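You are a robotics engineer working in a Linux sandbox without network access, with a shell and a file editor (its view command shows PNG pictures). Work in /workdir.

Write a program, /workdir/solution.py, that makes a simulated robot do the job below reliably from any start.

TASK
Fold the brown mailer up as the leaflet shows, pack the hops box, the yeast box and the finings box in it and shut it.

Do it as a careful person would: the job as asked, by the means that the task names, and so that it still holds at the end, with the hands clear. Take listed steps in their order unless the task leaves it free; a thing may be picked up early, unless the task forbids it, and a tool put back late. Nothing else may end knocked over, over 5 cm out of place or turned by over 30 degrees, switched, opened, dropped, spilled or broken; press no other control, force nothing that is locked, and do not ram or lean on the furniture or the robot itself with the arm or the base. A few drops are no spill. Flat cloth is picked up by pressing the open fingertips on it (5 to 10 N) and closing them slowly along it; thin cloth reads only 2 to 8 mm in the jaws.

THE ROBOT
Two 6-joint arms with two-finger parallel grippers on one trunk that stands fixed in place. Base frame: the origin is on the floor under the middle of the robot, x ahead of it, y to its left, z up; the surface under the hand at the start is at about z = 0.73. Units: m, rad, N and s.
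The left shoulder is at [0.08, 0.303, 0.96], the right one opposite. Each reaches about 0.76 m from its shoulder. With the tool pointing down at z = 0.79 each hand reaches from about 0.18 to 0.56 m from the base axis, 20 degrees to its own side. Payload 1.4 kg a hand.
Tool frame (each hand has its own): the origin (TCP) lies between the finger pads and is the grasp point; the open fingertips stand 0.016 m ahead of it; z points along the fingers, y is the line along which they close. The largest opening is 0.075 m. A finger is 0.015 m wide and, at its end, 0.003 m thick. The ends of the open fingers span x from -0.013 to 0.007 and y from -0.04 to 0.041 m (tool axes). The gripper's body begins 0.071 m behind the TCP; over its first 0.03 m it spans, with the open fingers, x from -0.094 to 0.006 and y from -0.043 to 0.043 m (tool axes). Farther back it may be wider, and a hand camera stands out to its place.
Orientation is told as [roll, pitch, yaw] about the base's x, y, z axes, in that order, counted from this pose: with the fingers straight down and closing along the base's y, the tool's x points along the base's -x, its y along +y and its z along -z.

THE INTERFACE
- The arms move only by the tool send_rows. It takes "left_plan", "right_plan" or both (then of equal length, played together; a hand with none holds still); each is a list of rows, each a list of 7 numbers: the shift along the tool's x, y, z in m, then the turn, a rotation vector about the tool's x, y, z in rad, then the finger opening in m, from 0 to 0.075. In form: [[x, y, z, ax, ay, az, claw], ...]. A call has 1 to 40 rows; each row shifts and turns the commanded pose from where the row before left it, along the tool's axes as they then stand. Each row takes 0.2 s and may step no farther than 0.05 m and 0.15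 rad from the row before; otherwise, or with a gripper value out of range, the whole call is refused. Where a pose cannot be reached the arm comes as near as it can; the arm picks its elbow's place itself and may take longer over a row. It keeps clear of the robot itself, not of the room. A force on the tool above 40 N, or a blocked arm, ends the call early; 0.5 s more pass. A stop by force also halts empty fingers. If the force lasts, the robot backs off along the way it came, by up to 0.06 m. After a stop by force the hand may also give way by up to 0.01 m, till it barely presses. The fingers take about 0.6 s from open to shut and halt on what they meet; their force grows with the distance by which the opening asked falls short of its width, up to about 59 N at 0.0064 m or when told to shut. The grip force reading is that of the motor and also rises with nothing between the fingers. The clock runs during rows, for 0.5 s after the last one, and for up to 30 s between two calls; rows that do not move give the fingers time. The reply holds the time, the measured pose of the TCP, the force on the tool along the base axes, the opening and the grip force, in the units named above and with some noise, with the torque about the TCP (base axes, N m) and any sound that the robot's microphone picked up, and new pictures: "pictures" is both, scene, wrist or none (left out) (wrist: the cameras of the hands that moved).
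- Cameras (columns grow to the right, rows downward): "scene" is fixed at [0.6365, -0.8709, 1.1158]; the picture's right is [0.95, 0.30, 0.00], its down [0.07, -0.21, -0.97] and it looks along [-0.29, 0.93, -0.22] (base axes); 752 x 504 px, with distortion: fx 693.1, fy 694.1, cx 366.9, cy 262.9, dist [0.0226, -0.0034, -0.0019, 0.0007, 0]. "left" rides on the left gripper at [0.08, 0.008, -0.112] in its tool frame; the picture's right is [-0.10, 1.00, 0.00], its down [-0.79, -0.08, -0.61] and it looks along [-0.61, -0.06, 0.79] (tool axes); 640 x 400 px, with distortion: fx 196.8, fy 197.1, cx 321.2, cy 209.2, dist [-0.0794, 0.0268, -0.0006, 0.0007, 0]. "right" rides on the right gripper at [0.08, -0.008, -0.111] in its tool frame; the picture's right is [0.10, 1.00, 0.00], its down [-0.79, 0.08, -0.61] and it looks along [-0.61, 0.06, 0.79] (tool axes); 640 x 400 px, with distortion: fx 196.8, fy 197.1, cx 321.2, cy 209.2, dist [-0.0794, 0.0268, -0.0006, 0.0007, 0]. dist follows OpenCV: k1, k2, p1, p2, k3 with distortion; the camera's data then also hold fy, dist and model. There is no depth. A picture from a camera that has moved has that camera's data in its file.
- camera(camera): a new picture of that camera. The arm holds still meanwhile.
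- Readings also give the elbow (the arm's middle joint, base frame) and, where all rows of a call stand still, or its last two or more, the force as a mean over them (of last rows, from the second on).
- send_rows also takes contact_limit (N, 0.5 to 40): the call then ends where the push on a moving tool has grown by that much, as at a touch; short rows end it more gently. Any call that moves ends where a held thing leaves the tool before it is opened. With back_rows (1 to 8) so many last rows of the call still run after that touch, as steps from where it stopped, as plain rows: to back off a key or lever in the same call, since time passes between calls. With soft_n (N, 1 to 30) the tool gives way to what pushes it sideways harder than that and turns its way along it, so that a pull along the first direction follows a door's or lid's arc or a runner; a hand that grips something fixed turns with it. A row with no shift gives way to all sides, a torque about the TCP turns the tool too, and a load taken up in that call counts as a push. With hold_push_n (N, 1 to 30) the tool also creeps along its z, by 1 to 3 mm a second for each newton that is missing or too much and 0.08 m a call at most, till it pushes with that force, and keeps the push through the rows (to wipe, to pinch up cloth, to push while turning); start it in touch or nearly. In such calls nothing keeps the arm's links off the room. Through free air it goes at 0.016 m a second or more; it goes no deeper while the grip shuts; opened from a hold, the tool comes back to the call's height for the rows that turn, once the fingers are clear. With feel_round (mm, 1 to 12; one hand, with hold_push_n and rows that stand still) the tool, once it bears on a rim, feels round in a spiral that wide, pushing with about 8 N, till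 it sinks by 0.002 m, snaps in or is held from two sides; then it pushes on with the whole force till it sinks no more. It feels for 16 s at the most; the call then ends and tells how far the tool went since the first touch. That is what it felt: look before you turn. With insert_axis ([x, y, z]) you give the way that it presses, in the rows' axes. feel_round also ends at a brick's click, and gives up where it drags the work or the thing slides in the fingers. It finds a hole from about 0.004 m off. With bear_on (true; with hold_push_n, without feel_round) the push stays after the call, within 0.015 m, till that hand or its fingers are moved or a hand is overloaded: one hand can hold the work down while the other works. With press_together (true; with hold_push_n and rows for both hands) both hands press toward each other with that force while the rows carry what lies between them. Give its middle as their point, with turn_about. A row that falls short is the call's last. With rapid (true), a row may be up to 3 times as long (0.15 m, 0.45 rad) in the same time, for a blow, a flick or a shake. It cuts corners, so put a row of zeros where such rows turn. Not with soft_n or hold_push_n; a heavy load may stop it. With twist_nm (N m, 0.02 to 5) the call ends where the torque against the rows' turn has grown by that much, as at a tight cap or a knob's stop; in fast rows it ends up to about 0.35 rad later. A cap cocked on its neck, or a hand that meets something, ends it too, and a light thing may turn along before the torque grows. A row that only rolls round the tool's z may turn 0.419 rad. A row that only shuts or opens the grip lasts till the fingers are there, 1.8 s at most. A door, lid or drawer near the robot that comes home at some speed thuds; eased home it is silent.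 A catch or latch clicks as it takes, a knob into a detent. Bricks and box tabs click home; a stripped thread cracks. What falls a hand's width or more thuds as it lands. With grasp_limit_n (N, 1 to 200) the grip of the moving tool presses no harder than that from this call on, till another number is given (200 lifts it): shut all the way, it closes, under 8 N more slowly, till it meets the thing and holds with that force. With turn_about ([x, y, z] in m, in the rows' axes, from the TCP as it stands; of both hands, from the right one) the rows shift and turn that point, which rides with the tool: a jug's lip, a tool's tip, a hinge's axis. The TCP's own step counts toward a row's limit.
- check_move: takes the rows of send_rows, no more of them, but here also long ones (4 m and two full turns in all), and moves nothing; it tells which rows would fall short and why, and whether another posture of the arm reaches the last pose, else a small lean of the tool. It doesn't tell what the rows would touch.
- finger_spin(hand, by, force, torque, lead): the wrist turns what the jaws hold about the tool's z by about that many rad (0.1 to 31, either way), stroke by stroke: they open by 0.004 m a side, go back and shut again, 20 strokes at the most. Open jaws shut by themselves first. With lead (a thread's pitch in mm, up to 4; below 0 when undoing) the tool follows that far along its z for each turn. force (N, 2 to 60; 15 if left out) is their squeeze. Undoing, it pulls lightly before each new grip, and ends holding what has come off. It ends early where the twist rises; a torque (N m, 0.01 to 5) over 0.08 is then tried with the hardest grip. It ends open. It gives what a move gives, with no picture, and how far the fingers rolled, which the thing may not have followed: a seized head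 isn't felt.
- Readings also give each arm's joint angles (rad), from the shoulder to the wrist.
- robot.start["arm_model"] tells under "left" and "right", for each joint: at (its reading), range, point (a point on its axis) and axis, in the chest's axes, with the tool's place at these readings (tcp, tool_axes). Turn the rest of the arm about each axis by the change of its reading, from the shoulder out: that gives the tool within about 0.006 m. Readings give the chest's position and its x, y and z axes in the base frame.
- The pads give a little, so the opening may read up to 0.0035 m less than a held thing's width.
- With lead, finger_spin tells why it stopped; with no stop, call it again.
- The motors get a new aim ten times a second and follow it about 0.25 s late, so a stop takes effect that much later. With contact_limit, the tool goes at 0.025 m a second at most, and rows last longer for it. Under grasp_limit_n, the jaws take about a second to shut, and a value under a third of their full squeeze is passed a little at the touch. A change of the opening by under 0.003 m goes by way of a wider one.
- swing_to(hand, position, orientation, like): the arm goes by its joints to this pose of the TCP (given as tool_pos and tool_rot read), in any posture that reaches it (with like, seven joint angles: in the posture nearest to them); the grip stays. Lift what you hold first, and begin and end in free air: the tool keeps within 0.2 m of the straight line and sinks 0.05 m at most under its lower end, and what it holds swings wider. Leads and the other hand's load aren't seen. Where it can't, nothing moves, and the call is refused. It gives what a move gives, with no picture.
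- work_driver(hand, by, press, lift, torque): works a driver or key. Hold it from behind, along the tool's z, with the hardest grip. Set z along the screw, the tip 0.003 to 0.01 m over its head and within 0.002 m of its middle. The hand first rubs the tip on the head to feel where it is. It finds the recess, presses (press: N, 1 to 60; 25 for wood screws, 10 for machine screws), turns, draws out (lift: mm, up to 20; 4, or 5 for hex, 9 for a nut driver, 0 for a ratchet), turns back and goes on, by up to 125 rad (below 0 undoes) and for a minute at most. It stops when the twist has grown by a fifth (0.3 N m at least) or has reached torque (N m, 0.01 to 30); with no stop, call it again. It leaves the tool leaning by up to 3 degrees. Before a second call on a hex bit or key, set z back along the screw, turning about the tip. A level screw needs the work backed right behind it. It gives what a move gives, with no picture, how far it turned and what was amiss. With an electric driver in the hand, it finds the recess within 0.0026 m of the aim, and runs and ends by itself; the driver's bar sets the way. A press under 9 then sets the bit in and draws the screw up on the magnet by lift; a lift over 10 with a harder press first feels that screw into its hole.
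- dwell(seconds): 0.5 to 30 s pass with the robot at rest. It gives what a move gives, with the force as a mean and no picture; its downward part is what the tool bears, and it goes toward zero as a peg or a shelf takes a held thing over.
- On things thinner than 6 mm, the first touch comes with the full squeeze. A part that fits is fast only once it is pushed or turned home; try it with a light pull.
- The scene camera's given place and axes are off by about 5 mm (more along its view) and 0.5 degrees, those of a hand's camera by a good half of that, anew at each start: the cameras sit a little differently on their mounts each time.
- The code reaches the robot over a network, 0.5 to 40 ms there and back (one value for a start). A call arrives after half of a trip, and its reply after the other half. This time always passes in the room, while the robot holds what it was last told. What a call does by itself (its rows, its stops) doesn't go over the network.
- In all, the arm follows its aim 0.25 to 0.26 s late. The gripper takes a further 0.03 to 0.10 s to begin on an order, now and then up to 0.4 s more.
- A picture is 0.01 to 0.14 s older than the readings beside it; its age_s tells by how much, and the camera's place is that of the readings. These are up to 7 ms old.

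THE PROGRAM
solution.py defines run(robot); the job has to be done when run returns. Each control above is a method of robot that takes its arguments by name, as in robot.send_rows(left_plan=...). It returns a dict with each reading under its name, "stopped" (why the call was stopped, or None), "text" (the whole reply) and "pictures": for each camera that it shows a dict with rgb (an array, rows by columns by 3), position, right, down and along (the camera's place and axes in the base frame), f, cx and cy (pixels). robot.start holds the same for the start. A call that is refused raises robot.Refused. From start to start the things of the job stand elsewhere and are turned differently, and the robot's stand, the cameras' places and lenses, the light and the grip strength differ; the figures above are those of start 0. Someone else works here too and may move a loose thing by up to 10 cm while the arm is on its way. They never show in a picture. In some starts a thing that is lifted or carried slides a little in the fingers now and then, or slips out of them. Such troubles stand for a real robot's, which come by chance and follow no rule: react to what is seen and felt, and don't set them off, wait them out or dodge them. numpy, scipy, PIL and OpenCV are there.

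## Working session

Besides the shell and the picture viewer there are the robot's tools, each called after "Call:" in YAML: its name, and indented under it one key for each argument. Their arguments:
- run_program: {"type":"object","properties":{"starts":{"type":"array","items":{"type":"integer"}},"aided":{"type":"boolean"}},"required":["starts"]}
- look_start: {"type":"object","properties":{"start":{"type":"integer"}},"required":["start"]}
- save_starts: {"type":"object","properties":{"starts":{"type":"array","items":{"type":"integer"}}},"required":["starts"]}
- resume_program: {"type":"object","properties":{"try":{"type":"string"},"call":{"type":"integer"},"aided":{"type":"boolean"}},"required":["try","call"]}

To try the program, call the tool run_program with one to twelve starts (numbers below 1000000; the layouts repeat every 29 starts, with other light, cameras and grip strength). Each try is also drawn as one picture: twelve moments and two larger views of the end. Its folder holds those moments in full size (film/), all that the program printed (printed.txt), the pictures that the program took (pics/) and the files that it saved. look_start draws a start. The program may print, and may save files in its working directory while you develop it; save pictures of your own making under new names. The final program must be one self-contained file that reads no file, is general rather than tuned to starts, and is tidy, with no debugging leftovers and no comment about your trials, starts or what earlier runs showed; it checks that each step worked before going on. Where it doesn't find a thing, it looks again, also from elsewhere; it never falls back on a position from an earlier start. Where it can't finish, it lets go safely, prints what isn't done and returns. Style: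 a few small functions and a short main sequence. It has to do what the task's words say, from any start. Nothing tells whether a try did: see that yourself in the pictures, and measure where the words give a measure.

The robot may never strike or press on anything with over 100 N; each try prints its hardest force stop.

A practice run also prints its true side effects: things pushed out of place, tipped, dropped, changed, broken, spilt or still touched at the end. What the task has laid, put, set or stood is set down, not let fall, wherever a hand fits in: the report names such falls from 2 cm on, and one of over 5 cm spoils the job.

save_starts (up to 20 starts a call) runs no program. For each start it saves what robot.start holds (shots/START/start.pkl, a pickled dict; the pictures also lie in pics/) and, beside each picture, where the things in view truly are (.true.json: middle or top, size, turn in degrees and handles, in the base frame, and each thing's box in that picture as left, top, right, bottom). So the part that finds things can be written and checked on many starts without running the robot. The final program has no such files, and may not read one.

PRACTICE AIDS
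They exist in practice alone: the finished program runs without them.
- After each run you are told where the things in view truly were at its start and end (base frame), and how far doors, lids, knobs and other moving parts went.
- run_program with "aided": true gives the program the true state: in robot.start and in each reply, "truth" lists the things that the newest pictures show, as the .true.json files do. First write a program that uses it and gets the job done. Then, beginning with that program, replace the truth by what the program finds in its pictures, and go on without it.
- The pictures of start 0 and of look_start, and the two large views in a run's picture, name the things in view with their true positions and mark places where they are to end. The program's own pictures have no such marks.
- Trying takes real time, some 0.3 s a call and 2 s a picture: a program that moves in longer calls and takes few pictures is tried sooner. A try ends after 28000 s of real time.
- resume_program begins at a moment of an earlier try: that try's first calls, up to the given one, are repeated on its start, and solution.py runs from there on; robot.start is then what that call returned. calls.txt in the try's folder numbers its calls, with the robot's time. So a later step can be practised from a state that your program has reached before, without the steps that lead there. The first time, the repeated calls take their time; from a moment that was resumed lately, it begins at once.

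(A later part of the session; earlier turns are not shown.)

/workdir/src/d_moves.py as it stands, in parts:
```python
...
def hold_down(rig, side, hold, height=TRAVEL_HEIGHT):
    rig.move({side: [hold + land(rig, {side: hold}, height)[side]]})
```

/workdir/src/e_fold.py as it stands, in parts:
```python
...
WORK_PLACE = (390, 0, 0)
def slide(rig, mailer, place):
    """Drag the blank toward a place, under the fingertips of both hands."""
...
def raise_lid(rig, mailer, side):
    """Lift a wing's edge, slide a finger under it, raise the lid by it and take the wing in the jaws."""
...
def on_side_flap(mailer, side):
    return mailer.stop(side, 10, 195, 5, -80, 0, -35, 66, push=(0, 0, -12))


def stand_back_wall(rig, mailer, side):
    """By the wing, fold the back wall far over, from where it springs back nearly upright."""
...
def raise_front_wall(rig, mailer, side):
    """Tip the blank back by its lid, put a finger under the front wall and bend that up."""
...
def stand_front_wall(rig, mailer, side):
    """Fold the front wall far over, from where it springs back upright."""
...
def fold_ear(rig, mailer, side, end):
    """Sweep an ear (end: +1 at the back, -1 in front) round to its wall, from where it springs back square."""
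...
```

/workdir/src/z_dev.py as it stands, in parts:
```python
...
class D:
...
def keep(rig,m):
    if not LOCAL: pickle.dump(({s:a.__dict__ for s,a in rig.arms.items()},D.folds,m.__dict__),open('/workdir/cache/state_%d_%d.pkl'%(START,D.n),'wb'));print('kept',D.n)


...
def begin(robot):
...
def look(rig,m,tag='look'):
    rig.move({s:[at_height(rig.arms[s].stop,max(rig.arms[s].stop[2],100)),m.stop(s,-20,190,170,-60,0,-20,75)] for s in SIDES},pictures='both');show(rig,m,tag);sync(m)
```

```bash
cd /workdir && cat src/c_survey.py src/d_moves.py src/e_fold.py src/z_dev.py; cat mk
```

```text
# Views of the flat blank: a sideways shift of both hands, then x, y, z, yaw, lean and pitch of the left one.
SURVEY = ((0, -30, 170, 170, 0, -10, 0), (-80, 20, 140, 90, -80, 0, -25), (-90, 60, 140, 130, -40, -20, -20),
          (-70, -30, 140, 80, 20, -30, 0), (0, 30, 150, 70, -90, 10, 0), (80, 80, 150, 90, 0, -25, -15),
          (90, -20, 140, 130, -70, -15, -10), (70, 40, 140, 80, -20, 0, 8), (0, -20, 150, 70, 10, -5, -25),
          (0, 50, 170, 150, -60, 15, 5))


def survey(rig, mailer):
    """Look at the flat blank from many postures, to learn where the hands truly are."""
    anchor = Mailer((np.clip(mailer.place[0], 330, 360), np.clip(mailer.place[1], -50, 50), 0))
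    sightings = []
    for shift, u, v, z, *angles in SURVEY:
        stops = {side: anchor.stop(side, u, v + shift * side, z, *angles, opening=75) for side in SIDES}
        rig.move({side: [stop] * 2 for side, stop in stops.items()}, pictures="wrist")
        for picture in rig.pictures():
            camera, covariance, agreeing = place_camera(picture, mailer)
            if agreeing > 80:
                sightings.append((picture, np.linalg.inv(on_table(*mailer.place)) @ camera, covariance))
    print(len(sightings), calibrate(rig, mailer, sightings))


# ---------------------------------------------------------------- basic moves

TRAVEL_HEIGHT = 130


def way_to(rig, side, stop, height=TRAVEL_HEIGHT):
    """Stops that lead up, across and down to a stop."""
    now = rig.arms[side].stop
    return [at_height(now, max(now[2], height)), at_height(stop, max(stop[2], height)), stop]


def travel(rig, stops, height=TRAVEL_HEIGHT, **options):
    return rig.move({side: way_to(rig, side, stop, height) for side, stop in stops.items()}, **options)


def rest_stop(side):
    return Mailer((0, 0, 0)).stop(side, 330, 290, 170, -35, 0, -10, 75)


def across(mailer, side, u, v, yaw=0, finger=1, pitch=-15):
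    """Stops for a finger that works across the crease at (u, v): so far out from it, so high, leaning so."""
    out = hand_axes(yaw, 0, 0)[:2, 1] * finger

    def stop(distance, z, lean, opening=0, inward=0, down=0):
        return mailer.stop(side, *((u, v) + out * distance), z, yaw, lean * finger, pitch, opening, finger,
                           (*(-out * inward), -down))
    return stop


def land(rig, stops, height=TRAVEL_HEIGHT):
    """Set the fingertips down at these stops; how much higher than expected each hand finds its ground."""
    travel(rig, {side: at_height(stop, stop[2] + 10) for side, stop in stops.items()}, height)
    rig.move({side: [np.r_[at_height(stop, stop[2] - 0.5)[:7], 0, 0, -4]] for side, stop in stops.items()}, speed=20)
    return {side: np.eye(10)[2] * (rig.arms[side].tip[2, 3] - stop[2]) for side, stop in stops.items()}


def lift_edge(rig, side, flap, length, hold, angle=44, force=10):
    """Bend a flap up off the table by friction on its edge, while the other hand holds the card down."""
    def stop(turn, down):
        return flap(length * cos(turn), length * sin(turn) + 1, 0.6 * turn - 11, 60, force * cos(turn),
                    force * sin(turn) + down) + ground[side]

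    ground = land(rig, {side: flap(length + 3, 1, -11, 70), -side: hold})
    rig.move({side: [flap(length - 3, 1, -11, 60, 3, 6) + ground[side], stop(0, 7)], -side: [hold + ground[-side]] * 2})
    rig.move({side: [stop(0, down) for down in (5, 3, 1, -1)]
              + [stop(turn, -1) for turn in (2, 5, *np.linspace(9, angle, 7))]}, speed=30)
    show(rig, D.m, "lifted", side)
    rig.move({side: [flap(length, length * sin(angle), -11, 70), flap(length + 15, length * sin(angle), -11, 70)]})
    return ground


def hold_down(rig, side, hold, height=TRAVEL_HEIGHT):
    rig.move({side: [hold + land(rig, {side: hold}, height)[side]]})


# ---------------------------------------------------------------- folding

WORK_PLACE = (390, 0, 0)


def slide(rig, mailer, place):
    """Drag the blank toward a place, under the fingertips of both hands."""
    def stop(side, at, z, push=(0, 0, 0)):
        return np.r_[Mailer(at).stop(side, 0, 135, z, -50, 0, -10)[:7], push]

    def drag(side):
        way = (stop(side, place, 0) - stop(side, mailer.place, 0))[:2]
        push = (*(way * 4 / (np.linalg.norm(way) + 3)), -5)
        return [stop(side, at, 4, push) + ground[side] for at in np.linspace(mailer.place, beyond, 5)] + [
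            stop(side, beyond, 5), stop(side, beyond, 30)]

    beyond = mailer.place + 1.3 * (np.array(place) - mailer.place)
    ground = land(rig, {side: stop(side, mailer.place, 4) for side in SIDES})
    rig.move({side: drag(side) for side in SIDES}, speed=70)


def at_lid(mailer, side, wall, lid, along, v, lean, pitch, opening, under=0, push=(0, 0, 0)):
    """A stop for jaws that come at the lid from its side, for these slopes of back wall and lid.

    Lean and pitch count as if the lid lay flat; the lower pad is so far under its outer face."""
    u = 61.4 + 69 * cos(wall) + along * cos(lid) + (under + 1.5) * sin(lid)
    z = 1.5 + 69 * sin(wall) + along * sin(lid) - (under + 1.5) * cos(lid)
    angles = Rotation.from_euler("YXY", (-lid, lean, pitch), degrees=True).as_euler("ZXY", degrees=True)
    return mailer.stop(side, u, v, z, *angles, opening, 1, push)


def raise_lid(rig, mailer, side):
    """Lift a wing's edge, slide a finger under it, raise the lid by it and take the wing in the jaws."""
    def under_wing(turn):
        lean, pitch = np.interp(turn, (10, 55), (-62, -75)), np.interp(turn, (10, 55), (-15, 25))
        return at_lid(mailer, side, turn, turn, 76, 96, lean, pitch, 50, -3)

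    hold = mailer.stop(-side, 200, 115, 4, -20, -8, -32, push=(0, 0, -17))
    lift_edge(rig, side, across(mailer, side, 200, 87, pitch=-32), 61, hold, 40)
    rig.move({-side: [at_height(hold, 40)]}, pictures="both")
    show(rig, mailer, "wing")
    hold = on_base(mailer, -side, -8)
    ground = land(rig, {side: at_lid(mailer, side, 0, 0, 76, 157, -62, -15, 50, -3.5), -side: hold}, 50)
    rig.move({side: [at_lid(mailer, side, 0, 0, 76, v, -62, -15, 50, -4.5) + ground[side] for v in (157, 98)],
              -side: [hold + ground[-side]] * 2}, speed=50)
    rig.move({side: [under_wing(turn) for turn in np.linspace(5, 58, 8)] + [holding_wing(mailer, side, 53, 60, 15)] * 5})
    show(rig, mailer, "pinched", side)


def holding_wing(mailer, side, wall, lid, wing, force=0):
    push = (-force * sin(wall), 0, force * cos(wall))
    return opened(at_lid(mailer, side, wall, lid, 76, 96, wing - 90, 25, 3, -9 * sin(wing), push), 0)


def on_base(mailer, side, u):
    return mailer.stop(side, u, 65, 4.5, -90, 0, -30, 66, push=(0, 0, -11))


def on_side_flap(mailer, side):
    return mailer.stop(side, 10, 195, 5, -80, 0, -35, 66, push=(0, 0, -12))


def stand_back_wall(rig, mailer, side):
    """By the wing, fold the back wall far over, from where it springs back nearly upright."""
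    hold_down(rig, -side, on_side_flap(mailer, -side), 25)
    rig.move({side: [holding_wing(mailer, side, *step) for step in
                     ((70, 70, 12, 2), (90, 90, 5, 2), (108, 108, -5, 3), (122, 120, -15, 4), (140, 122, -15, 7))]}, speed=60)
    rig.wait(10)
    rig.move({side: [rig.arms[side].stop]}, pictures="both")
    show(rig, mailer, "over %s" % rig.reply[SIDE_NAME[side] + "_ft_force"], side)
    rig.move({side: [holding_wing(mailer, side, wall, wall, -5) for wall in (120, 100, 82)]})
    rig.move({side: [opened(rig.arms[side].stop, 75)] * 3 + [at_lid(mailer, side, 82, 82, 110, 175, -85, 20, 75, 36)]})


def raise_front_wall(rig, mailer, side):
    """Tip the blank back by its lid, put a finger under the front wall and bend that up."""
    def tipping(slope, off=0):
        return on_lid(mailer, -side, slope, slope + mailer.folds["lid"], 60, 55, off)

    def under_wall(turn, force):
        below = 19 * np.tan(np.radians(max(0, 58 - turn))) + 1.5
        return flap(50 * cos(turn) + below * sin(turn), 2 + 50 * sin(turn) - below * cos(turn), -32, 75,
                    force * sin(turn), -force * cos(turn))

    flap = across(mailer, side, -61.4, 70, -90, -1, -25)
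    wall = mailer.folds["back"]
    travel(rig, {-side: tipping(wall, 25), side: flap(78, 12, -26, 75)})
    rig.move({-side: [tipping(slope) for slope in np.linspace(wall, 45, 4)]}, speed=60, pictures="both")
    show(rig, mailer, "tipped", -side)
    rig.move({side: [flap(72, 7, -30, 75), flap(56, 5, -32, 75)]}, speed=100)
    rig.move({-side: [tipping(60), tipping(wall, 25)]}, speed=80)
    hold_down(rig, -side, on_base(mailer, -side, 5), 100)
    show(rig, mailer, "held", side, -side)
    rig.move({side: [under_wall(turn, 2.2) for turn in np.linspace(24, 95, 9)]}, speed=60)
    rig.move({side: [under_wall(turn, 0) for turn in (80, 60, 45)] + [flap(65, 70, -20, 75)]})


def stand_front_wall(rig, mailer, side):
    """Fold the front wall far over, from where it springs back upright."""
    def behind(turn, force=0):
        return flap(54 * cos(turn) + 5 * sin(turn), 1.5 + 54 * sin(turn) - 4 * cos(turn), -20, 0,
                    force * sin(turn + 20), -force * cos(turn + 20))

    flap = across(mailer, side, -61.4, 20, -90, -1, -20)
    slope = mailer.folds["front"]
    hold_down(rig, -side, on_side_flap(mailer, -side), 90)
    travel(rig, {side: flap(69 * cos(slope) + 20, 54 * sin(slope) - 12, -20)}, 90)
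    rig.move({side: [behind(turn, 2 * (turn > 80)) for turn in np.linspace(slope - 10, 130, 9)]
              + [behind(140, 7)]}, speed=60)
    rig.wait(10)
    rig.move({side: [behind(140, 7)]}, pictures="both")
    show(rig, mailer, "over %s" % rig.reply[SIDE_NAME[side] + "_ft_force"], side)
    rig.move({side: [behind(turn) for turn in (135, 115, 95, 75)]})


def fold_ear(rig, mailer, side, end):
    """Sweep an ear (end: +1 at the back, -1 in front) round to its wall, from where it springs back square."""
    def beside_ear(turn, radius=48):
        out, inward = radius * cos(turn) + 4.5 * sin(turn), radius * sin(turn) - 4.5 * cos(turn)
        angles = blend(turn, {0: (5, -55, -10), 140: (40, -40, -20)} if end > 0 else {30: (-90, 30, -36), 70: (-90, 2, -36), 105: (-90, -5, -33), 150: (-90, -22, -28)})
        return mailer.stop(side, end * (67 - inward), 95 + out, 16 + (8 + 4 * end) * sin(max(turn, 0)), *angles)

    travel(rig, {side: beside_ear(-15, 90) if end > 0 else beside_ear(-22, 55)}, 90)
    rig.move({side: [beside_ear(turn) for turn in np.linspace(-25, 168, 14)]}, speed=100, pictures="both")
    show(rig, mailer, "ear", side)
    rig.wait(7)
    rig.move({side: [beside_ear(turn) for turn in (150, 130, 110, 90)] + [beside_ear(60, 70), at_height(beside_ear(60, 75), 90)]})


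def clamp_ears(rig, mailer, side):
    """Bring both walls upright, and keep them so with one hand that grips both ears of its side."""
    def on_back_ear(wall, opening=0, force=0):
        u, z = 61.4 + 20 * cos(wall) - 46 * sin(wall), 1.5 + 20 * sin(wall) + 46 * cos(wall)
        return mailer.stop(-side, u, 95, z, 0, 0, 52 - wall, opening, push=(0, 0, -force))

    def on_ears(z, opening=0, force=0):
        return mailer.stop(side, 2 - z / 3, 95, z, 0, 0, -26, opening, push=(0, 0, -force))

    wall = mailer.folds["back"]
    travel(rig, {-side: on_back_ear(wall, 60), side: on_lid(mailer, side, 90, 90, 80, 55, 30)})
    rig.move({-side: [on_back_ear(wall)] * 6 + [on_back_ear(turn, 0, 1) for turn in np.linspace(wall, 90, 4)]
              + [on_back_ear(92, 0, 6)]}, speed=50, grasp_limit_n=30, pictures="both")
    show(rig, mailer, "back up", -side)
    rig.move({side: [on_lid(mailer, side, 90, lid, 80, 55) for lid in (90, 70, 52)]}, speed=60, pictures="both")
    show(rig, mailer, "lid back", side)
    front = across(mailer, side, -61.4, 65, -90, -1, -25)
    rig.move({side: [on_lid(mailer, side, 90, 85, 80, 55), front(45, 100, -15), front(45, 55, -15)]})
    rig.move({side: [front(3, 55, -15, 0, 0.5), front(25, 55, -15), front(25, 100, -15)]}, speed=60, pictures="both")
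    show(rig, mailer, "front up", side)
    rig.move({side: [on_ears(100, 60), on_ears(28, 60)] + [on_ears(28)] * 8}, grasp_limit_n=4)
    rig.move({side: [on_ears(26, 0, 4), on_ears(8, 0, 5)]}, speed=25, pictures="both")
    show(rig, mailer, "drawn", side)
    rig.move({side: [on_ears(8, 0, 5), on_ears(8, 0, 8)]}, grasp_limit_n=200)
    both = mailer.stop(-side, 0, 95, 25, 0, 0, -28, 60)
    rig.move({-side: [on_back_ear(90, 60)] * 3 + [both] + [opened(both, 0)] * 6 + [both] * 3 + [at_height(both, 100)]}, grasp_limit_n=200, pictures="both")
    show(rig, mailer, "clamped", side)


def on_lid(mailer, side, wall, lid, along, v, off=0):
    """A stop for fingertips on the lid's inner face, or so far off it, for these slopes of back wall and lid."""
    u, z = 57 + 69 * cos(wall) + along * cos(lid) - off * sin(lid), 3 + 69 * sin(wall) + along * sin(lid) + off * cos(lid)
    return mailer.stop(side, u, v, z, -45, 0, -40)


def roll_side(rig, mailer, side):
    """Raise a side flap and roll it over the ears till its tabs click, while the other hand holds the far side."""
    def under_flap(turn, force=0.6):
        lean, below = blend(turn, {12: (-42, 22), 60: (-35, 6), 90: (-22, 3)})
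        return mailer.stop(side, -3, 98.3 + 127 * cos(turn) + below * sin(turn), 1.5 + 127 * sin(turn) - below * cos(turn),
                           0, lean, -25, push=(0, -force * sin(turn), force * cos(turn)))

    def on_inner_wall(turn):
        lean, opening, radius = blend(turn, {110: (-20, 0, 54), 140: (-10, 0, 50), 150: (-10, 70, 48), 180: (-18, 68, 46),
                                             200: (-14, 56, 46), 225: (-7, 44, 48), 250: (0, 28, 50), 270: (0, 10, 52)})
        return mailer.stop(side, -3, 91.3 + radius * cos(turn) + 2 * sin(turn), 70.5 + radius * sin(turn) - 3 * cos(turn),
                           0, lean, -28, opening, -1, (0, -1.5 * max(sin(turn), 0), 2 * cos(turn)))

    hold = rig.arms[-side].stop
    tilted = hold - np.eye(10)[4] * 5 * -side
    travel(rig, {side: under_flap(11, 0) + mailer.stop(side, 0, 28, 0) - mailer.stop(side, 0, 0, 0) * 1}, 100)
    rig.move({-side: [tilted]}, pictures="both")
    show(rig, mailer, "tilted", -side)
    rig.move({side: [under_flap(11, 0), under_flap(13, 0)], -side: [tilted, hold]}, speed=80)
    for part in np.split(np.linspace(20, 95, 10), 2):
        rig.move({side: [under_flap(turn) for turn in part]}, speed=100, pictures="both")
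        show(rig, mailer, "flap", side)
    for part in ((110, 125, 140, 150, 150, 150, 150), (165, 180), (190, 200, 208, 216, 225), (233, 241, 250, 260, 270, 270)):
        rig.move({side: [on_inner_wall(turn) for turn in part]}, speed=40, pictures="both", grasp_limit_n=25)
        show(rig, mailer, "roll %d" % part[-1], side)
    rig.move({side: [opened(on_inner_wall(270), 0)] * 4}, pictures="both")
    show(rig, mailer, "pinch", side)
    rig.move({side: [opened(on_inner_wall(270), 50)] * 3 + [at_height(opened(on_inner_wall(270), 50), 110)]}, pictures="both")
    show(rig, mailer, "free", side)

# ---- dev
LOCAL=False
import os,pickle,time,traceback
np.set_printoptions(precision=1,suppress=True,linewidth=220)
START=int(os.getcwd().split('start')[-1].split('/')[0]) if 'start' in os.getcwd() else -1
TN={'front wall':'front','back wall':'back','lid':'lid','tuck flap':'tuck'}
for _s in SIDES:
    for _a,_b in (('front ear','front ear'),('back ear','back ear'),('outer wall','outer'),('wall top','top'),('inner wall','inner'),('lid wing','wing')): TN[SIDE_NAME[_s]+' '+_a]=(_b,_s)
def short(k): return k[:2].upper() if isinstance(k,str) else SIDE_NAME[k[1]][0]+''.join(w[0] for w in k[0].split())
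class D:
    log=[];folds=dict.fromkeys(PANELS,0.0);place=np.zeros(3);tilt=0;z=0;sounds=[];n=0;things={};seen=set()
_take=Rig.take
def take(self,reply):
    _take(self,reply);D.n+=1
    if 'truth' in reply:
        D.seen=set()
        for t in reply['truth']:
            n=t['name'].replace('brown mailer ','');D.things[n]=t
            if n in TN: D.folds[TN[n]]=t['now'];D.seen.add(TN[n])
            if n=='brown mailer': D.place=np.array([t['centre'][0]*1000,t['centre'][1]*1000,(t['yaw']+270)%360-180]);D.tilt=t['tilt'];D.z=t['centre'][2]*1000-731
    extra=[l for l in reply['text'].split('\n') if l and not l.startswith(('t:','left_','right_','chest','left joints','right joints','stops so far'))]
    if extra: print('   #%d'%D.n,' / '.join(extra)[:200])
    D.log.append(dict(n=D.n,t=reply['t'],folds=dict(D.folds),place=D.place,tilt=D.tilt,z=D.z,pictures=[p for p in self.pictures() if not p.__dict__.pop('logs') is None],tips={s:a.tip for s,a in self.arms.items()},stops={s:a.stop for s,a in self.arms.items()},lag={s:a.aim-a.q for s,a in self.arms.items()},opening={s:a.opening for s,a in self.arms.items()},force={s:reply[a.name+'_ft_force'] for s,a in self.arms.items()},things=dict(D.things)))
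Rig.take=take
def show(rig,m,tag,*sides):
    M=np.linalg.inv(on_table(*m.place));out=[]
    for s in sides:
        a=rig.arms[s];out.append('%s e%s w%.1f'%(a.name[0],(M[:3,:3]@(a.tip[:3,3]-a.stop[:3])).round(0).astype(int),a.opening))
    d=np.r_[carry(M,[*D.place[:2],0])[:2],D.place[2]-m.place[2]].round(0).astype(int)
    print(D.n,tag,*out,'m',d,*(['tilt',D.tilt,'z%.0f'%D.z] if D.tilt or abs(D.z)>1 else []),' '.join('%s%s%.0f'%(short(k),'=' if k in D.seen else '~',v) for k,v in D.folds.items() if abs(v)>0.9))
def keep(rig,m):
    if not LOCAL: pickle.dump(({s:a.__dict__ for s,a in rig.arms.items()},D.folds,m.__dict__),open('/workdir/cache/state_%d_%d.pkl'%(START,D.n),'wb'));print('kept',D.n)


def restore(robot,n):
    rig=Rig(robot);m=Mailer((0,0,0));A,D.folds,m.__dict__=pickle.load(open('/workdir/cache/state_%d_%d.pkl'%(START,n),'rb'))
    for s in SIDES: rig.arms[s].__dict__.update(A[s])
    D.n=n-1;rig.take(robot.start);return rig,m


def sync(m): m.place=D.place.copy();m.folds=dict(D.folds)
def begin(robot):
    rig=Rig(robot);D.n=-1;rig.take(robot.start);m=Mailer(D.place)
    for s in sorted(SIDES,key=lambda s:-s*rig.arms[s].stop[1]): rig.swing(s,np.array([340,260*s,180,0,0,0,75.,0,0,0]))
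    f='/workdir/cache/cal_%d.pkl'%START
    if os.path.exists(f):
        tr,m.place=pickle.load(open(f,'rb'))
        for s in SIDES: rig.arms[s].trim=tr[s]
    else:
        survey(rig,m)
        G=on_table(*D.place)@np.linalg.inv(on_table(*m.place[:2],D.place[2]))
        for a in rig.arms.values(): a.trim[6:8]+=G[:2,3]
        m.place[:2]=D.place[:2]
        pickle.dump(({s:a.trim for s,a in rig.arms.items()},m.place),open(f,'wb'))
    return rig,m
def run(robot):
    try: trial(robot)
    except Exception: traceback.print_exc()
    pickle.dump(D.log,open('log.pkl','wb')) if False else pickle.dump([{**e,'pictures':[dict(rgb=p.rgb,lens=p.lens,distortion=p.distortion,mount=p.camera(),name=p.arm.name if p.arm else 'scene') for p in e['pictures']]} for e in D.log],open('log.pkl','wb'))


def look(rig,m,tag='look'):
    rig.move({s:[at_height(rig.arms[s].stop,max(rig.arms[s].stop[2],100)),m.stop(s,-20,190,170,-60,0,-20,75)] for s in SIDES},pictures='both');show(rig,m,tag);sync(m)
#!/bin/bash
cat /workdir/src/[a-z]_*.py /workdir/dev/$1.py > /workdir/solution.py; python -m py_compile /workdir/solution.py
```

```bash
cd /workdir && cat dev/sim.py && cat dev/x10.py dev/x11.py dev/shot.py dev/pics.py dev/ed.py
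```

```text
"""local replica: python sim.py xN [x y psi] [k=v ...]"""
exec(open('/workdir/dev/load.py').read())
import mujoco,copy
OPT=dict(mu=0.5,pad=0.65,M=0.63,seed=0,err=0,con=1,start=6)
def prism(poly,z0,z1): return [(u,v,z) for u,v in poly for z in (z0,z1)]
def nm(k): return k if isinstance(k,str) else SIDE_NAME[k[1]][0]+'_'+k[0].replace(' ','')
def f(a): return ' '.join('%.6f'%x for x in np.ravel(a)/1000)
SL=[(0,-5,4,3),(3,-10,7,3.2),(20,-28,7,6),(39,-42,7,11.5),(53,-58,7,16),(61,-90,7,19),(75,-90,7,20)]
def box(lo,hi): return [(x,y,z) for x in (lo[0],hi[0]) for y in (lo[1],hi[1]) for z in (lo[2],hi[2])]
def cyl(x,r,z0,z1): return prism([(x+r*cos(a),r*sin(a)) for a in range(0,360,45)],z0,z1)
def build(place):
    A=[]
    def geom(n,v,extra): A.append('<mesh name="%s" vertex="%s"/>'%(n,f(np.array(v,float))));return '<geom name="%s" type="mesh" mesh="%s" %s/>'%(n,n,extra)
    def panel(k,o):
        par,c,d,poly=PANELS[k];c=np.array([*c,1.5])
        if k[0]=='inner': poly=[p for p in poly if abs(p[1])<243]
        s='<body name="%s" pos="%s">'%(nm(k),f(c-o)) if par else '<body name="base" pos="%s" euler="0 0 %f"><freejoint/>'%(f([*place[:2],1.5]),np.radians(place[2]))
        if par: s+='<joint name="%s" axis="%d %d 0" range="-1.5 3.15" damping="0.0015" armature="2e-5" frictionloss="0.001" solimpfriction="0.999 0.9999 0.001"/>'%(nm(k),d[1],-d[0])
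        s+=geom(nm(k),np.array(prism(poly,0,3))-c,'density="170" contype="1" conaffinity="7" friction="%f"'%OPT['mu'])
        return s+''.join(panel(j,c) for j in PANELS if PANELS[j][0]==k)+'</body>'
    def arm(s):
        n='L' if s>0 else 'R';W=WRIST_TO_TIP;G='contype="2" conaffinity="5" density="300" '
        J=[((60,300*s,230),(0,0,-s)),((20,0,0),(0,1,0)),((0,0,264),(0,1,0)),((-60,0,245),(0,1,0)),((0,0,74),(-s,0,0)),((0,0,0),(0,0,-s))];x=''
        for i,(p,a) in enumerate(J):
            kp=KP[i];x+='<body pos="%s" gravcomp="1"><inertial pos="0 0 0" mass="0.3" diaginertia="1e-3 1e-3 1e-3"/><joint name="%s%d" axis="%d %d %d" ref="%f" stiffness="%f" damping="%f" armature="%f" frictionloss="%f" solimpfriction="0.99 0.999 0.001"/>'%(f(p),n,i,*a,np.pi/2*(i==4),kp,kp*.08,kp*5e-4,kp*FRICTION_LAG[i])
        x+=geom(n+'body',box((-94,-43,-110),(6,43,-75))+W,G)+geom(n+'motor',cyl(-44,30,-215,-100)+W,G)+geom(n+'cam',box((68,8*s-21,-150),(106,8*s+21,-122))+W,G)+geom(n+'brk',box((-14,-12,-140),(70,12,-130))+W,G)
        for g in (1,-1):
            x+='<body gravcomp="1"><joint name="%sf%d" type="slide" axis="0 %d 0" damping="250" armature="2"/>'%(n,g,g)
            for j,(a,b) in enumerate(((0,3),(2,5),(4,7))):
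                x+=geom(n+('tip','mid','top')[j]+'+-'[g*s<0],np.array([(xx,g*y,-d) for d,x0,x1,t in SL[a:b] for xx in (x0,x1) for y in (0,t)])+W,G+'friction="%f"'%OPT['pad'])
            x+='</body>'
        x+='</body></body>'+geom(n+'j5',box((-100,-30,44),(30,30,106)),G)
        return x+'</body>'*4
    B=panel('base',0)+arm(1)+arm(-1)
    return mujoco.MjModel.from_xml_string('<mujoco><compiler angle="radian"/><option timestep="0.001" integrator="implicitfast" cone="elliptic" impratio="10" noslip_iterations="2"><flag multiccd="enable"/></option><default><geom solref="0.003 1" solimp="0.98 0.999 0.0005"/></default><asset>%s</asset><worldbody><geom name="table" type="plane" size="2 2 1" contype="4" conaffinity="3" friction="0.4"/>%s</worldbody><equality><joint joint1="Lf1" joint2="Lf-1" solref="0.003 1"/><joint joint1="Rf1" joint2="Rf-1" solref="0.003 1"/></equality></mujoco>'%(''.join(A),B))
KP=[300,300,300,20,20,10]
GB=np.concatenate([np.array(lo)+np.array([[i,j,k] for i in (0,.33,.67,1) for j in (0,.5,1) for k in (0,.5,1)])*(np.array(hi)-lo) for lo,hi in (((-88,-52,-88),(15,52,-15)),((-100,-60,-125),(18,45,-68)),((68,-8,-150),(104,25,-120)),((-80,-36,-220),(-8,36,-125)))])
def guard(F):
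    P={s:carry(F[s],GB*(1,s,1)) for s in SIDES};o={}
    for s in SIDES: dx=P[s][:,0]-150;dz=P[s][:,2]-133;o['beam'+'LR'[s<0]]=np.where((dx>0)&(dz>0),np.hypot(dx,dz),np.maximum(dx,dz)).min()
    o['arms']=np.linalg.norm(P[1][:,None]-P[-1],axis=-1).min()-15
    return o
class Fake:
    class Refused(Exception): pass
    def __init__(s,place):
        s.m=m=build(place);s.d=d=mujoco.MjData(m);s.keys=[k for k in PANELS if k!='base'];s.cj=np.array([m.joint(nm(k)).id for k in s.keys]);s.cq=m.jnt_qposadr[s.cj]
        L={'front':190,'back':190,'lid':174,'tuck':166,'front ear':65,'back ear':65,'outer':123,'top':118,'inner':116,'wing':109}
        s.M=np.array([L[k if isinstance(k,str) else k[0]] for k in s.keys])*OPT['M']/1000;s.peak=np.zeros(len(s.cj));s.ref=s.peak.copy();s.creep=s.peak.copy()
        s.k={};s.aq={};s.fq={};s.cmd={};s.w={1:75,-1:75};s.lim={1:59,-1:59};s.tq={};rng=np.random.default_rng(int(OPT['seed']));s.off={}
        for h in SIDES:
            a=s.k[h]=Arm.__new__(Arm);a.side=h;a.foot=frame((60,300*h,230));n='LR'[h<0];s.off[h]=frame(rng.normal(size=3)*OPT['err']*(1,1,.4))
            s.aq[h]=[m.joint(n+str(i)).qposadr[0] for i in range(6)];s.fq[h]=[m.joint(n+'f%d'%g) for g in (1,-1)]
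            s.cmd[h]=hand_frame([340,260*h,180,0,0,0]);s.tq[h]=d.qpos[s.aq[h]]=m.qpos_spring[s.aq[h]]=s.ik(h,s.cmd[h])
            for j in s.fq[h]: d.qpos[j.qposadr[0]]=.0375
        s.touch={};s.worst={};s.film=[];s.latched=set();s.sound='';s.steps(.1);s.start=s.reply()
    def preset(s,folds,peaks={}):
        for k,a in folds.items():
            i=s.keys.index(k);s.d.qpos[s.cq[i]]=np.radians(min(a,90) if k in ('front','back') and ('front ear',1) in folds else a);s.ref[i]=np.radians(a);s.peak[i]=np.radians(peaks.get(k,min(175,a/.55+12)))
        s.steps(.5)
    def ik(s,h,T): return s.k[h].inverse(np.linalg.inv(s.k[h].foot)@s.off[h]@T)
    def steps(s,T,goal=None):
        m,d=s.m,s.d;n=int(round(T/.01));q0=dict(s.tq)
        for i in range(n):
            for h in SIDES:
                if goal and h in goal: s.tq[h]=q0[h]+(goal[h]-q0[h])*(i+1)/n
                m.qpos_spring[s.aq[h]]=s.tq[h];w=sum(d.qpos[j.qposadr[0]] for j in s.fq[h])*1000
                F=np.clip((s.w[h]-w)*9 if s.w[h]>0 else -w*20,-s.lim[h],59);v=sum(d.qvel[j.dofadr[0]] for j in s.fq[h])
                for j in s.fq[h]: d.qfrc_applied[j.dofadr[0]]=F;m.dof_damping[j.dofadr[0]]=max(300,abs(F)/.06)
            a=d.qpos[s.cq];s.peak=np.maximum(s.peak,abs(a));rg=np.maximum(.24,.5*s.peak+.12);s.ref=np.clip(s.ref,a-rg,a+np.where(s.ref>.05,.44,1)*rg)
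            s.ref+=np.maximum(0,a-s.ref-.83*rg)*.01/4;m.dof_frictionloss[m.jnt_dofadr[s.cj]]=.11*s.M
            m.jnt_stiffness[s.cj]=s.M/rg;m.qpos_spring[s.cq]=s.ref+s.creep
            for h in SIDES:
                I=[s.keys.index((k,h)) for k in ('outer','top','inner')]
                if h not in s.latched and abs(a[I[0]]-1.571)<.12 and a[I[1]]+a[I[2]]>3.08 and abs(a[I[1]]-1.571)<.5: s.latched.add(h);s.sound='click'
                if h in s.latched: m.jnt_stiffness[s.cj[I]]=3;m.qpos_spring[s.cq[I]]=np.pi/2
            mujoco.mj_step(m,d,10)
            if i%5==0:
                c6=np.zeros(6);now={}
                for k in range(d.ncon):
                    g=sorted(m.geom(x).name for x in d.contact.geom[k])
                    if g[0][0] in 'LR' or 'table' not in g: mujoco.mj_contactForce(m,d,k,c6);now[':'.join(g)]=now.get(':'.join(g),0)+c6[0]
                for k,v in now.items(): s.touch[k]=max(s.touch.get(k,0),v)
        if OPT.get('watch'):
            for k in range(d.ncon):
                g=sorted(m.geom(x).name for x in d.contact.geom[k])
                if ':'.join(g)==OPT['watch']:
                    mujoco.mj_contactForce(m,d,k,c6);b=d.body(g[1]);R=b.xmat.reshape(3,3);Fr=d.contact.frame[k].reshape(3,3)
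                    print('     w %.1f'%np.degrees(d.joint(g[1]).qpos[0]),(d.contact.pos[k]-b.xpos)@R*1000,'n',Fr[0]@R,'F',c6[:3]@Fr@R)
        s.film.append((D.n+1,d.qpos.copy()))
    def reply(s):
        m,d=s.m,s.d;r=dict(t=d.time,stopped=None,pictures={})
        for h in SIDES:
            T=np.linalg.inv(s.off[h])@s.k[h].foot@s.k[h].forward(d.qpos[s.aq[h]])@TIP_TO_TCP;n=SIDE_NAME[h]
            r.update({n+'_tool_pos':(T[:3,3]+(0,0,730))/1000,n+'_tool_rot':Rotation.from_matrix(T[:3,:3]@FINGERS_DOWN).as_euler('xyz'),n+'_gripper_width':sum(d.qpos[j.qposadr[0]] for j in s.fq[h]),n+'_ft_force':np.zeros(3),n+'_finger_force':0})
        b=d.body('base');R=b.xmat.reshape(3,3);inv={v:k for k,v in TN.items()}
        r['truth']=[dict(name='brown mailer',centre=b.xpos+(0,0,.73),yaw=np.degrees(np.arctan2(R[1,0],R[0,0]))-90,tilt=round(np.degrees(np.arccos(min(1,R[2,2])))))]+[dict(name=inv[k],now=np.degrees(d.qpos[q])) for k,q in zip(s.keys,s.cq)]
        t=['%s %.0f'%kv for kv in s.touch.items() if kv[1]>.3 and OPT['con'] and (OPT['con']>1 or not any(x in kv[0] for x in ('tip','mid','top+','top-'))) and not (kv[0] in getattr(s,'old',{}) and kv[1]>5 and abs(s.old[kv[0]]-kv[1])<4)]+['!%s %.0f'%kv for kv in s.worst.items() if kv[1]<10]
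        r['text']=', '.join(t)+('\nsound: '+s.sound if s.sound else '');s.old=s.touch;s.touch={};s.worst={};s.sound='';return r
    def go(s,T,goal):
        g=guard(s.cmd)
        for h,q in goal.items(): e=np.minimum(q-JOINT_LOW,JOINT_HIGH-q);g['%sJ%d'%('LR'[h<0],e.argmin()+1)]=e.min()*100
        for k,v in g.items(): s.worst[k]=min(s.worst.get(k,99),v)
        s.steps(T,goal)
    def send_rows(s,left_plan=None,right_plan=None,grasp_limit_n=None,**kw):
        P={h:p for h,p in ((1,left_plan),(-1,right_plan)) if p}
        for i in range(len(next(iter(P.values())))):
            for h,p in P.items():
                r=np.array(p[i]);assert np.linalg.norm(r[:3])<=.05 and np.linalg.norm(r[3:6])<=.15,r
                s.cmd[h]=s.cmd[h]@TIP_TO_TCP@nudge(np.r_[r[:3]*1000,r[3:6]])@np.linalg.inv(TIP_TO_TCP);s.w[h]=r[6]*1000
                if grasp_limit_n: s.lim[h]=min(59,grasp_limit_n)
            s.go(.2,{h:s.ik(h,s.cmd[h]) for h in P})
        s.steps(.5);return s.reply()
    def swing_to(s,hand,position,orientation):
        h=1 if hand=='left' else -1;s.cmd[h]=frame(in_mm(position),Rotation.from_euler('xyz',orientation).as_matrix()@FINGERS_DOWN)@np.linalg.inv(TIP_TO_TCP)
        s.go(1.,{h:s.ik(h,s.cmd[h])});s.steps(.4);return s.reply()
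    def dwell(s,seconds): s.steps(seconds);return s.reply()
    def draw(s,q,az,el,sc=0.85,size=(400,330)):
        m=s.m;d=mujoco.MjData(m);d.qpos[:]=q;mujoco.mj_kinematics(m,d);view=np.array([cos(el)*cos(az),cos(el)*sin(az),-sin(el)]);rt=np.array([sin(az),-cos(az),0]);dn=np.cross(view,rt)
        Z=np.full(size[::-1],1e9);im=np.full((*size[::-1],3),235,np.uint8);C=np.array([rt,dn,view]).T;ctr=np.r_[q[:2]*1000,80]
        for g in range(1,m.ngeom):
            i=m.geom_dataid[g];V=m.mesh_vert[m.mesh_vertadr[i]:][:m.mesh_vertnum[i]];Fa=m.mesh_face[m.mesh_faceadr[i]:][:m.mesh_facenum[i]]
            P=((V@d.geom_xmat[g].reshape(3,3).T+d.geom_xpos[g])*1000-ctr)@C*sc+(size[0]/2,size[1]/2,0);n=m.geom(g).name
            col=np.array((90,110,200) if n[0]=='L' else (90,180,110) if n[0]=='R' else (240,120,90) if 'ear' in n else (235,200,90) if 'inner' in n or 'tuck' in n else (215,165,110))
            for t in P[Fa]:
                nn=np.cross(t[1]-t[0],t[2]-t[0]);nn/=np.linalg.norm(nn)+1e-12
                lo=np.maximum(t[:,:2].min(0).astype(int),0);hi=np.minimum(t[:,:2].max(0).astype(int)+2,size)
                if nn[2]>-.02 or (hi<=lo).any(): continue
                mk=np.zeros((hi-lo)[::-1],np.uint8);cv2.fillConvexPoly(mk,np.int32((t[:,:2]-lo)*16),1,shift=4);y,x=np.nonzero(mk);x=x+lo[0];y=y+lo[1]
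                z=np.clip(t[0,2]-((x-t[0,0])*nn[0]+(y-t[0,1])*nn[1])/nn[2],t[:,2].min(),t[:,2].max());k=z<Z[y,x];Z[y[k],x[k]]=z[k];im[y[k],x[k]]=col*(.62+.38*nn@[.45,-.7,-.55])
        return im
    def shots(s,calls,views=((30,30),),per=1,cols=4,name='a.png'):
        ims=[]
        for c in calls:
            fr=[q for n,q in s.film if n==c] or [s.film[-1][1]]
            for j in np.linspace(0,len(fr)-1,per+1)[1:].astype(int):
                for v in views: im=s.draw(fr[j],*v);cv2.putText(im,str(c),(4,16),0,.6,(0,0,0),1);ims.append(im)
        save(name,tile(ims,cols))
exec(compile(open('/workdir/src/z_dev.py').read(),'z_dev','exec'))
LOCAL=True
def begin(robot):
    rig=Rig(robot);D.n=-1
    for a in rig.arms.values(): a.trim=a.trim*0;a.restart(75)
    rig.take(robot.start);return rig,Mailer(D.place)
if __name__=='__main__':
    for a in sys.argv[2:]:
        if '=' in a: k,v=a.split('=');OPT[k]=eval(v)
    nums=[float(a) for a in sys.argv[2:] if '=' not in a];START=OPT['start']
    exec(compile(open('/workdir/dev/%s.py'%sys.argv[1]).read(),sys.argv[1],'exec'))
    robot=Fake(nums or (385,0,0));t0=time.time()
    try: trial(robot)
    except Exception: traceback.print_exc(limit=-2)
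    print('sim %.0f s in %.0f s'%(robot.d.time,time.time()-t0))
    pickle.dump(robot.film,open('/workdir/cache/film.pkl','wb'))
def trial(robot):
    rig,m=begin(robot);D.m=m;s=1
    slide(rig,m,(325,0,0));look(rig,m)
    raise_lid(rig,m,s)
    if rig.arms[s].opening<0.5: return
    stand_back_wall(rig,m,s);look(rig,m)
    slide(rig,m,WORK_PLACE);look(rig,m);keep(rig,m)
    raise_front_wall(rig,m,-s);look(rig,m);keep(rig,m)
    if m.folds['front']<20: return
    stand_front_wall(rig,m,-s);look(rig,m);keep(rig,m)
    for s in SIDES: fold_ears(rig,m,s);look(rig,m);keep(rig,m)
def trial(robot):
    robot.preset({'back':72,'front':74},{'back':135,'front':135,'lid':15})
    rig,m=begin(robot);D.m=m;s=1;look(rig,m)
    for s in SIDES:
        hold_down(rig, -s, on_side_flap(m, -s), 90)
        for e in (1,-1): fold_ear(rig,m,s,e)
        look(rig,m)
    clamp_ears(rig,m,-1);roll_side(rig,m,1)
from sim import *
r=Fake((385,0,0));r.film=pickle.load(open('/workdir/cache/film.pkl','rb'));r.shots(*[eval(a) for a in sys.argv[1:]])
"""python pics.py RUN "[calls]" cam cols [crop x0,y0,x1,y1] [scale]"""
import sys,glob,pickle,cv2,numpy as np
from common import save,tile
r=sorted(glob.glob('/workdir/runs/%s*'%sys.argv[1]))[-1];L=pickle.load(open(r+'/log.pkl','rb'));calls=eval(sys.argv[2]);ims=[]
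for e in L:
    for p in e['pictures']:
        if (calls is None or e['n'] in calls) and p['name'] in sys.argv[3]:
            im=p['rgb'].copy()
            if len(sys.argv)>5 and p['name']=='scene': x0,y0,x1,y1=eval(sys.argv[5]);im=im[y0:y1,x0:x1]
            sc=float(sys.argv[6]) if len(sys.argv)>6 else 1
            im=cv2.resize(im,None,fx=sc,fy=sc,interpolation=cv2.INTER_AREA if sc<1 else cv2.INTER_CUBIC)
            if ims: im=cv2.resize(im,ims[0].shape[1::-1])
            cv2.putText(im,'%d %s'%(e['n'],p['name'][0]),(4,16),0,.6,(255,255,0),2);ims.append(im)
save('a.png',tile(ims,int(sys.argv[4])))
def sub(f,*pairs):
    f='/workdir/'+f;s=open(f).read()
    for a,b in zip(pairs[::2],pairs[1::2]):
        assert a in s,a
        s=s.replace(a,b)
    open(f,'w').write(s)
def func(f,name,new):
    "replace a top-level def/class"
    import re
    f='/workdir/'+f;s=open(f).read();m=re.search(r'^(def|class) %s\b.*?(?=^\S|\Z)'%name,s,re.S|re.M)
    s=s[:m.start()]+(new.strip()+'\n\n\n' if new else '')+s[m.end():] if m else s.rstrip()+'\n\n\n'+new.strip()
    open(f,'w').write(s.rstrip()+'\n')
```

View /workdir/start0/pics/000_scene.png

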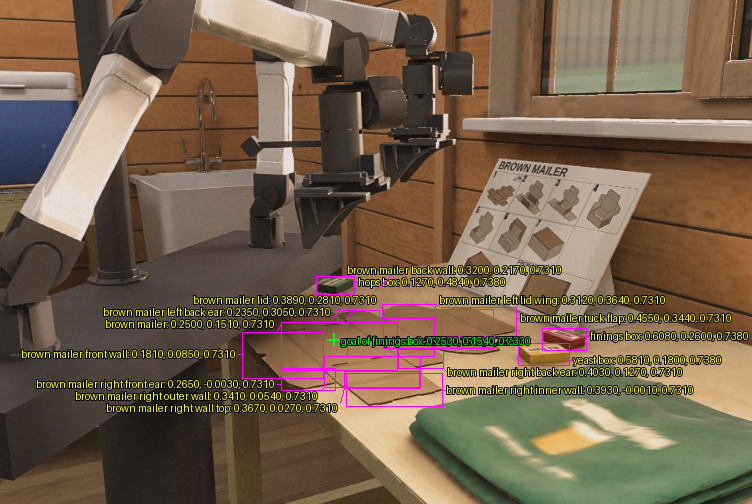

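```bash
cd /workdir && cat > dev/x10.py <<'E'
def trial(robot):
    rig,m=begin(robot);D.m=m;s=1
    slide(rig,m,(325,0,0));look(rig,m)
    raise_lid(rig,m,s)
    if rig.arms[s].opening<0.5: return
    stand_back_wall(rig,m,s);look(rig,m)
    slide(rig,m,WORK_PLACE);look(rig,m);keep(rig,m)
    raise_front_wall(rig,m,-s);look(rig,m);keep(rig,m)
    if m.folds['front']<20: return
    stand_front_wall(rig,m,-s);look(rig,m);keep(rig,m)
    for s in SIDES:
        hold_down(rig, -s, on_side_flap(m, -s), 90)
        for e in (1,-1): fold_ear(rig,m,s,e)
        look(rig,m);keep(rig,m)
E
./mk x10; ls cache | head -30
```

```text
cal_122.pkl
cal_151.pkl
cal_35.pkl
cal_6.pkl
cal_64.pkl
cal_93.pkl
film.pkl
guard.pkl
state_6_11.pkl
state_6_15.pkl
state_6_16.pkl
state_6_19.pkl
state_6_28.pkl
state_6_30.pkl
state_6_38.pkl
```

Call:
run_program:
  starts: [6]
  aided: true

```text
start 6: the program ran to its end; ended at 97 s after 39 calls; force stops 2, the hardest at 55 N; side effects: none; picture: runs/036_start6/film.png
truly, at the start (base frame, m): brown mailer middle [0.391, -0.047, 0.731], turned -92.0 degrees; hops box middle [0.602, 0.195, 0.738], turned -26.0 degrees; brown mailer inside top [0.395, -0.047, 0.733], turned -92.0 degrees; yeast box middle [0.543, -0.317, 0.738], turned -75.0 degrees; finings box middle [0.689, -0.358, 0.738], turned -34.0 degrees; brown mailer right inner wall middle [0.383, -0.255, 0.731], turned to 0.0 degrees (shut 90.0, open 0.0); brown mailer right wall top middle [0.385, -0.218, 0.731], turned to 0.0 degrees (shut 90.0, open 0.0); brown mailer right front ear middle [0.292, -0.166, 0.731], turned to -0.0 degrees (shut 90.0, open 0.0); brown mailer right outer wall middle [0.386, -0.18, 0.731], turned to 0.0 degrees (shut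 90.0, open 0.0); brown mailer left front ear middle [0.301, 0.079, 0.731], turned to -0.0 degrees (shut 90.0, open 0.0); brown mailer right back ear middle [0.481, -0.173, 0.731], turned to 0.0 degrees (shut 90.0, open 0.0); brown mailer front wall middle [0.295, -0.043, 0.731], turned to 0.0 degrees (shut 90.0, open 0.0); brown mailer left outer wall middle [0.396, 0.086, 0.731], turned to 0.0 degrees (shut 90.0, open 0.0); brown mailer left wall top middle [0.398, 0.124, 0.731], turned to 0.0 degrees (shut 90.0, open 0.0); brown mailer left inner wall middle [0.399, 0.161, 0.731], turned to 0.0 degrees (shut 90.0, open 0.0); brown mailer back wall middle [0.487, -0.051, 0.731], turned to -0.0 degrees (shut 90.0, open 0.0)
truly, at the end (base frame, m): brown mailer middle [0.39, 0.001, 0.731], turned -91.0 degrees; hops box middle [0.603, 0.162, 0.738], turned -15.0 degrees; brown mailer inside top [0.394, 0.001, 0.733], turned -91.0 degrees; yeast box middle [0.543, -0.317, 0.738], turned -75.0 degrees; finings box middle [0.689, -0.358, 0.738], turned -34.0 degrees; brown mailer right lid wing middle [0.513, -0.113, 0.845], turned to 0.0 degrees (shut 90.0, open 0.0); brown mailer right inner wall middle [0.387, -0.207, 0.732], turned to 0.4 degrees (shut 90.0, open 0.0); brown mailer left lid wing middle [0.516, 0.113, 0.844], turned to -2.2 degrees (shut 90.0, open 0.0); brown mailer right wall top middle [0.388, -0.169, 0.732], turned to 0.1 degrees (shut 90.0, open 0.0); brown mailer left wall top middle [0.392, 0.172, 0.732], turned to 0.3 degrees (shut 90.0, open 0.0); brown mailer left inner wall middle [0.393, 0.21, 0.732], turned to -0.0 degrees (shut 90.0, open 0.0); brown mailer right outer wall middle [0.388, -0.132, 0.731], turned to -0.0 degrees (shut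 90.0, open 0.0); brown mailer right back ear middle [0.466, -0.122, 0.76], turned to -1.2 degrees (shut 90.0, open 0.0); brown mailer left outer wall middle [0.392, 0.134, 0.732], turned to 0.0 degrees (shut 90.0, open 0.0); brown mailer left back ear middle [0.47, 0.123, 0.76], turned to -1.2 degrees (shut 90.0, open 0.0); brown mailer left front ear middle [0.297, 0.125, 0.732], turned to 0.1 degrees (shut 90.0, open 0.0)
truly, parts that move: brown mailer right inner wall turns from 90 (shut) to 0 (open) degrees: 0 at the start, 0 to 0.6 on the way, 0.4 at the end; brown mailer right wall top turns from 90 (shut) to 0 (open) degrees: 0 at the start, -0.6 to 0.3 on the way, 0.1 at the end; brown mailer right front ear turns from 90 (shut) to 0 (open) degrees: -0 at the start, -0 to 0.8 on the way, 0.7 at the end; brown mailer right outer wall turns from 90 (shut) to 0 (open) degrees: 0 at the start, -0.1 to 0.9 on the way, -0 at the end; brown mailer left front ear turns from 90 (shut) to 0 (open) degrees: -0 at the start, -0 to 0.1 on the way, 0.1 at the end; brown mailer right back ear turns from 90 (shut) to 0 (open) degrees: 0 at the start, -5.8 to 0.1 on the way, -1.2 at the end; brown mailer front wall turns from 90 (shut) to 0 (open) degrees: 0 at the start, 0 to 0.3 on the way, 0.3 at the end; brown mailer left outer wall turns from 90 (shut) to 0 (open) degrees: 0 at the start, 0 to 0.1 on the way, 0 at the end
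6 look m [-64  43   2] 
10 lifted l e[-3 -2 -2] w60.3 m [1 1 0] lw=36
12 wing m [0 1 0] lw=12
16 pinched l e[ 4  1 -1] w2.2 m [0 1 0] BA=50 LI=12 lw=16
22 over [-3.3, 10.0, 11.5] l e[-9 -2  1] w2.2 m [-6  1  1] BA~49 LI=-16 lbe=-6 lw=-16 rbe=-6
25 look m [-3  1  0] BA~78 LI~1 lbe=-1 lw=-2 rbe=-1
29 look m [62  2  1] BA~78 LI~1 lbe=-1 lw=-2 rbe~-1
kept 29
31 tipped l e[-2  0  0] w0.0 m [3 0 0] tilt 16 z17 BA=63 lbe=-1 lw=-2 rbe~-1
   #32 stopped in row 2 (right hand): the force on the tool passed its limit at 43 N (the readings are from after the stop); the commanded pose is now the measured one
36 held r e[0 0 0] w74.7 l e[-5  2 -1] w66.2 m [ 2  0 -1] BA=61 lbe=-1 lw=-2 rbe~-1
   #37 stopped in row 4 (right hand): the force on the tool passed its limit at 55 N (the readings are from after the stop); the commanded pose is now the measured one
39 look m [ 2  0 -1] BA~61 lbe=-1 lw=-2 rbe=-1
kept 39
```

```bash
cd /workdir/dev && python pics.py 036 "[29,31,39]" scene,right 2 "100,0,752,504" 1 && python - <<'E'
import pickle,numpy as np
np.set_printoptions(precision=1,suppress=True,linewidth=200)
L=pickle.load(open('/workdir/runs/036_start6/log.pkl','rb'))
for e in L[28:]:
    print(e['n'],e['tips'][-1][:3,3],e['stops'][-1],e['force'][-1],e['force'][1])
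E
```

```text
28 [ 411.  -134.9   28.4] [ 409.9 -135.    30.    50.3    0.   -10.     0.     0.     0.     0. ] [0.5, 1.0, -3.2] [-0.3, -1.0, -3.3]
29 [ 301.9 -189.3  169. ] [ 302.7 -189.6  170.    59.     0.   -20.    75.     0.     0.     0. ] [3.5, 2.4, 0.9] [2.4, -1.6, 0.3]
30 [275.6 -78.2  23.3] [282.3 -69.   28.4  90.  -26.  -25.   75.    0.    0.    0. ] [0.5, -0.2, 1.4] [-5.4, 2.8, 0.8]
31 [281.3 -70.6  27.2] [282.3 -69.   28.4  90.  -26.  -25.   75.    0.    0.    0. ] [0.2, -0.1, 2.5] [-8.0, 1.3, 0.1]
32 [280.9 -73.7  21.5] [302.4 -69.   24.9  90.  -32.  -25.   75.    0.    0.    0. ] [-5.3, -0.8, 8.9] [-1.1, 0.8, 0.2]
33 [280.9 -73.8  21.5] [280.9 -73.7  21.5  90.5 -27.5 -23.9  75.    0.    0.    0. ] [-4.4, -0.6, 9.2] [5.9, -1.6, -1.3]
34 [280.9 -73.8  21.5] [280.9 -73.7  21.5  90.5 -27.5 -23.9  75.    0.    0.    0. ] [-3.0, -0.4, 7.5] [0.0, 0.1, 1.5]
35 [281.  -73.8  21.5] [280.9 -73.7  21.5  90.5 -27.5 -23.9  75.    0.    0.    0. ] [-3.1, -1.6, 6.5] [-6.2, 3.4, 12.1]
36 [281.  -73.8  21.5] [280.9 -73.7  21.5  90.5 -27.5 -23.9  75.    0.    0.    0. ] [-2.3, -0.8, 5.4] [-2.0, 2.9, 14.2]
37 [282.3 -73.7  21. ] [361.3 -69.   71.8  90.  -32.  -25.   75.    2.2  -0.   -0.2] [-2.2, -2.1, 10.4] [-3.1, 2.1, 5.8]
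38 [299.4 -67.9  83.3] [296.8 -69.   82.8  90.  -20.  -25.   75.    0.    0.    0. ] [-1.1, 0.7, -3.2] [-1.7, 1.4, 5.3]
39 [ 371.5 -189.8  171.3] [ 368. -189.  170.   60.    0.  -20.   75.    0.    0.    0.] [-4.6, -1.7, -1.6] [0.7, -0.5, -3.5]
```

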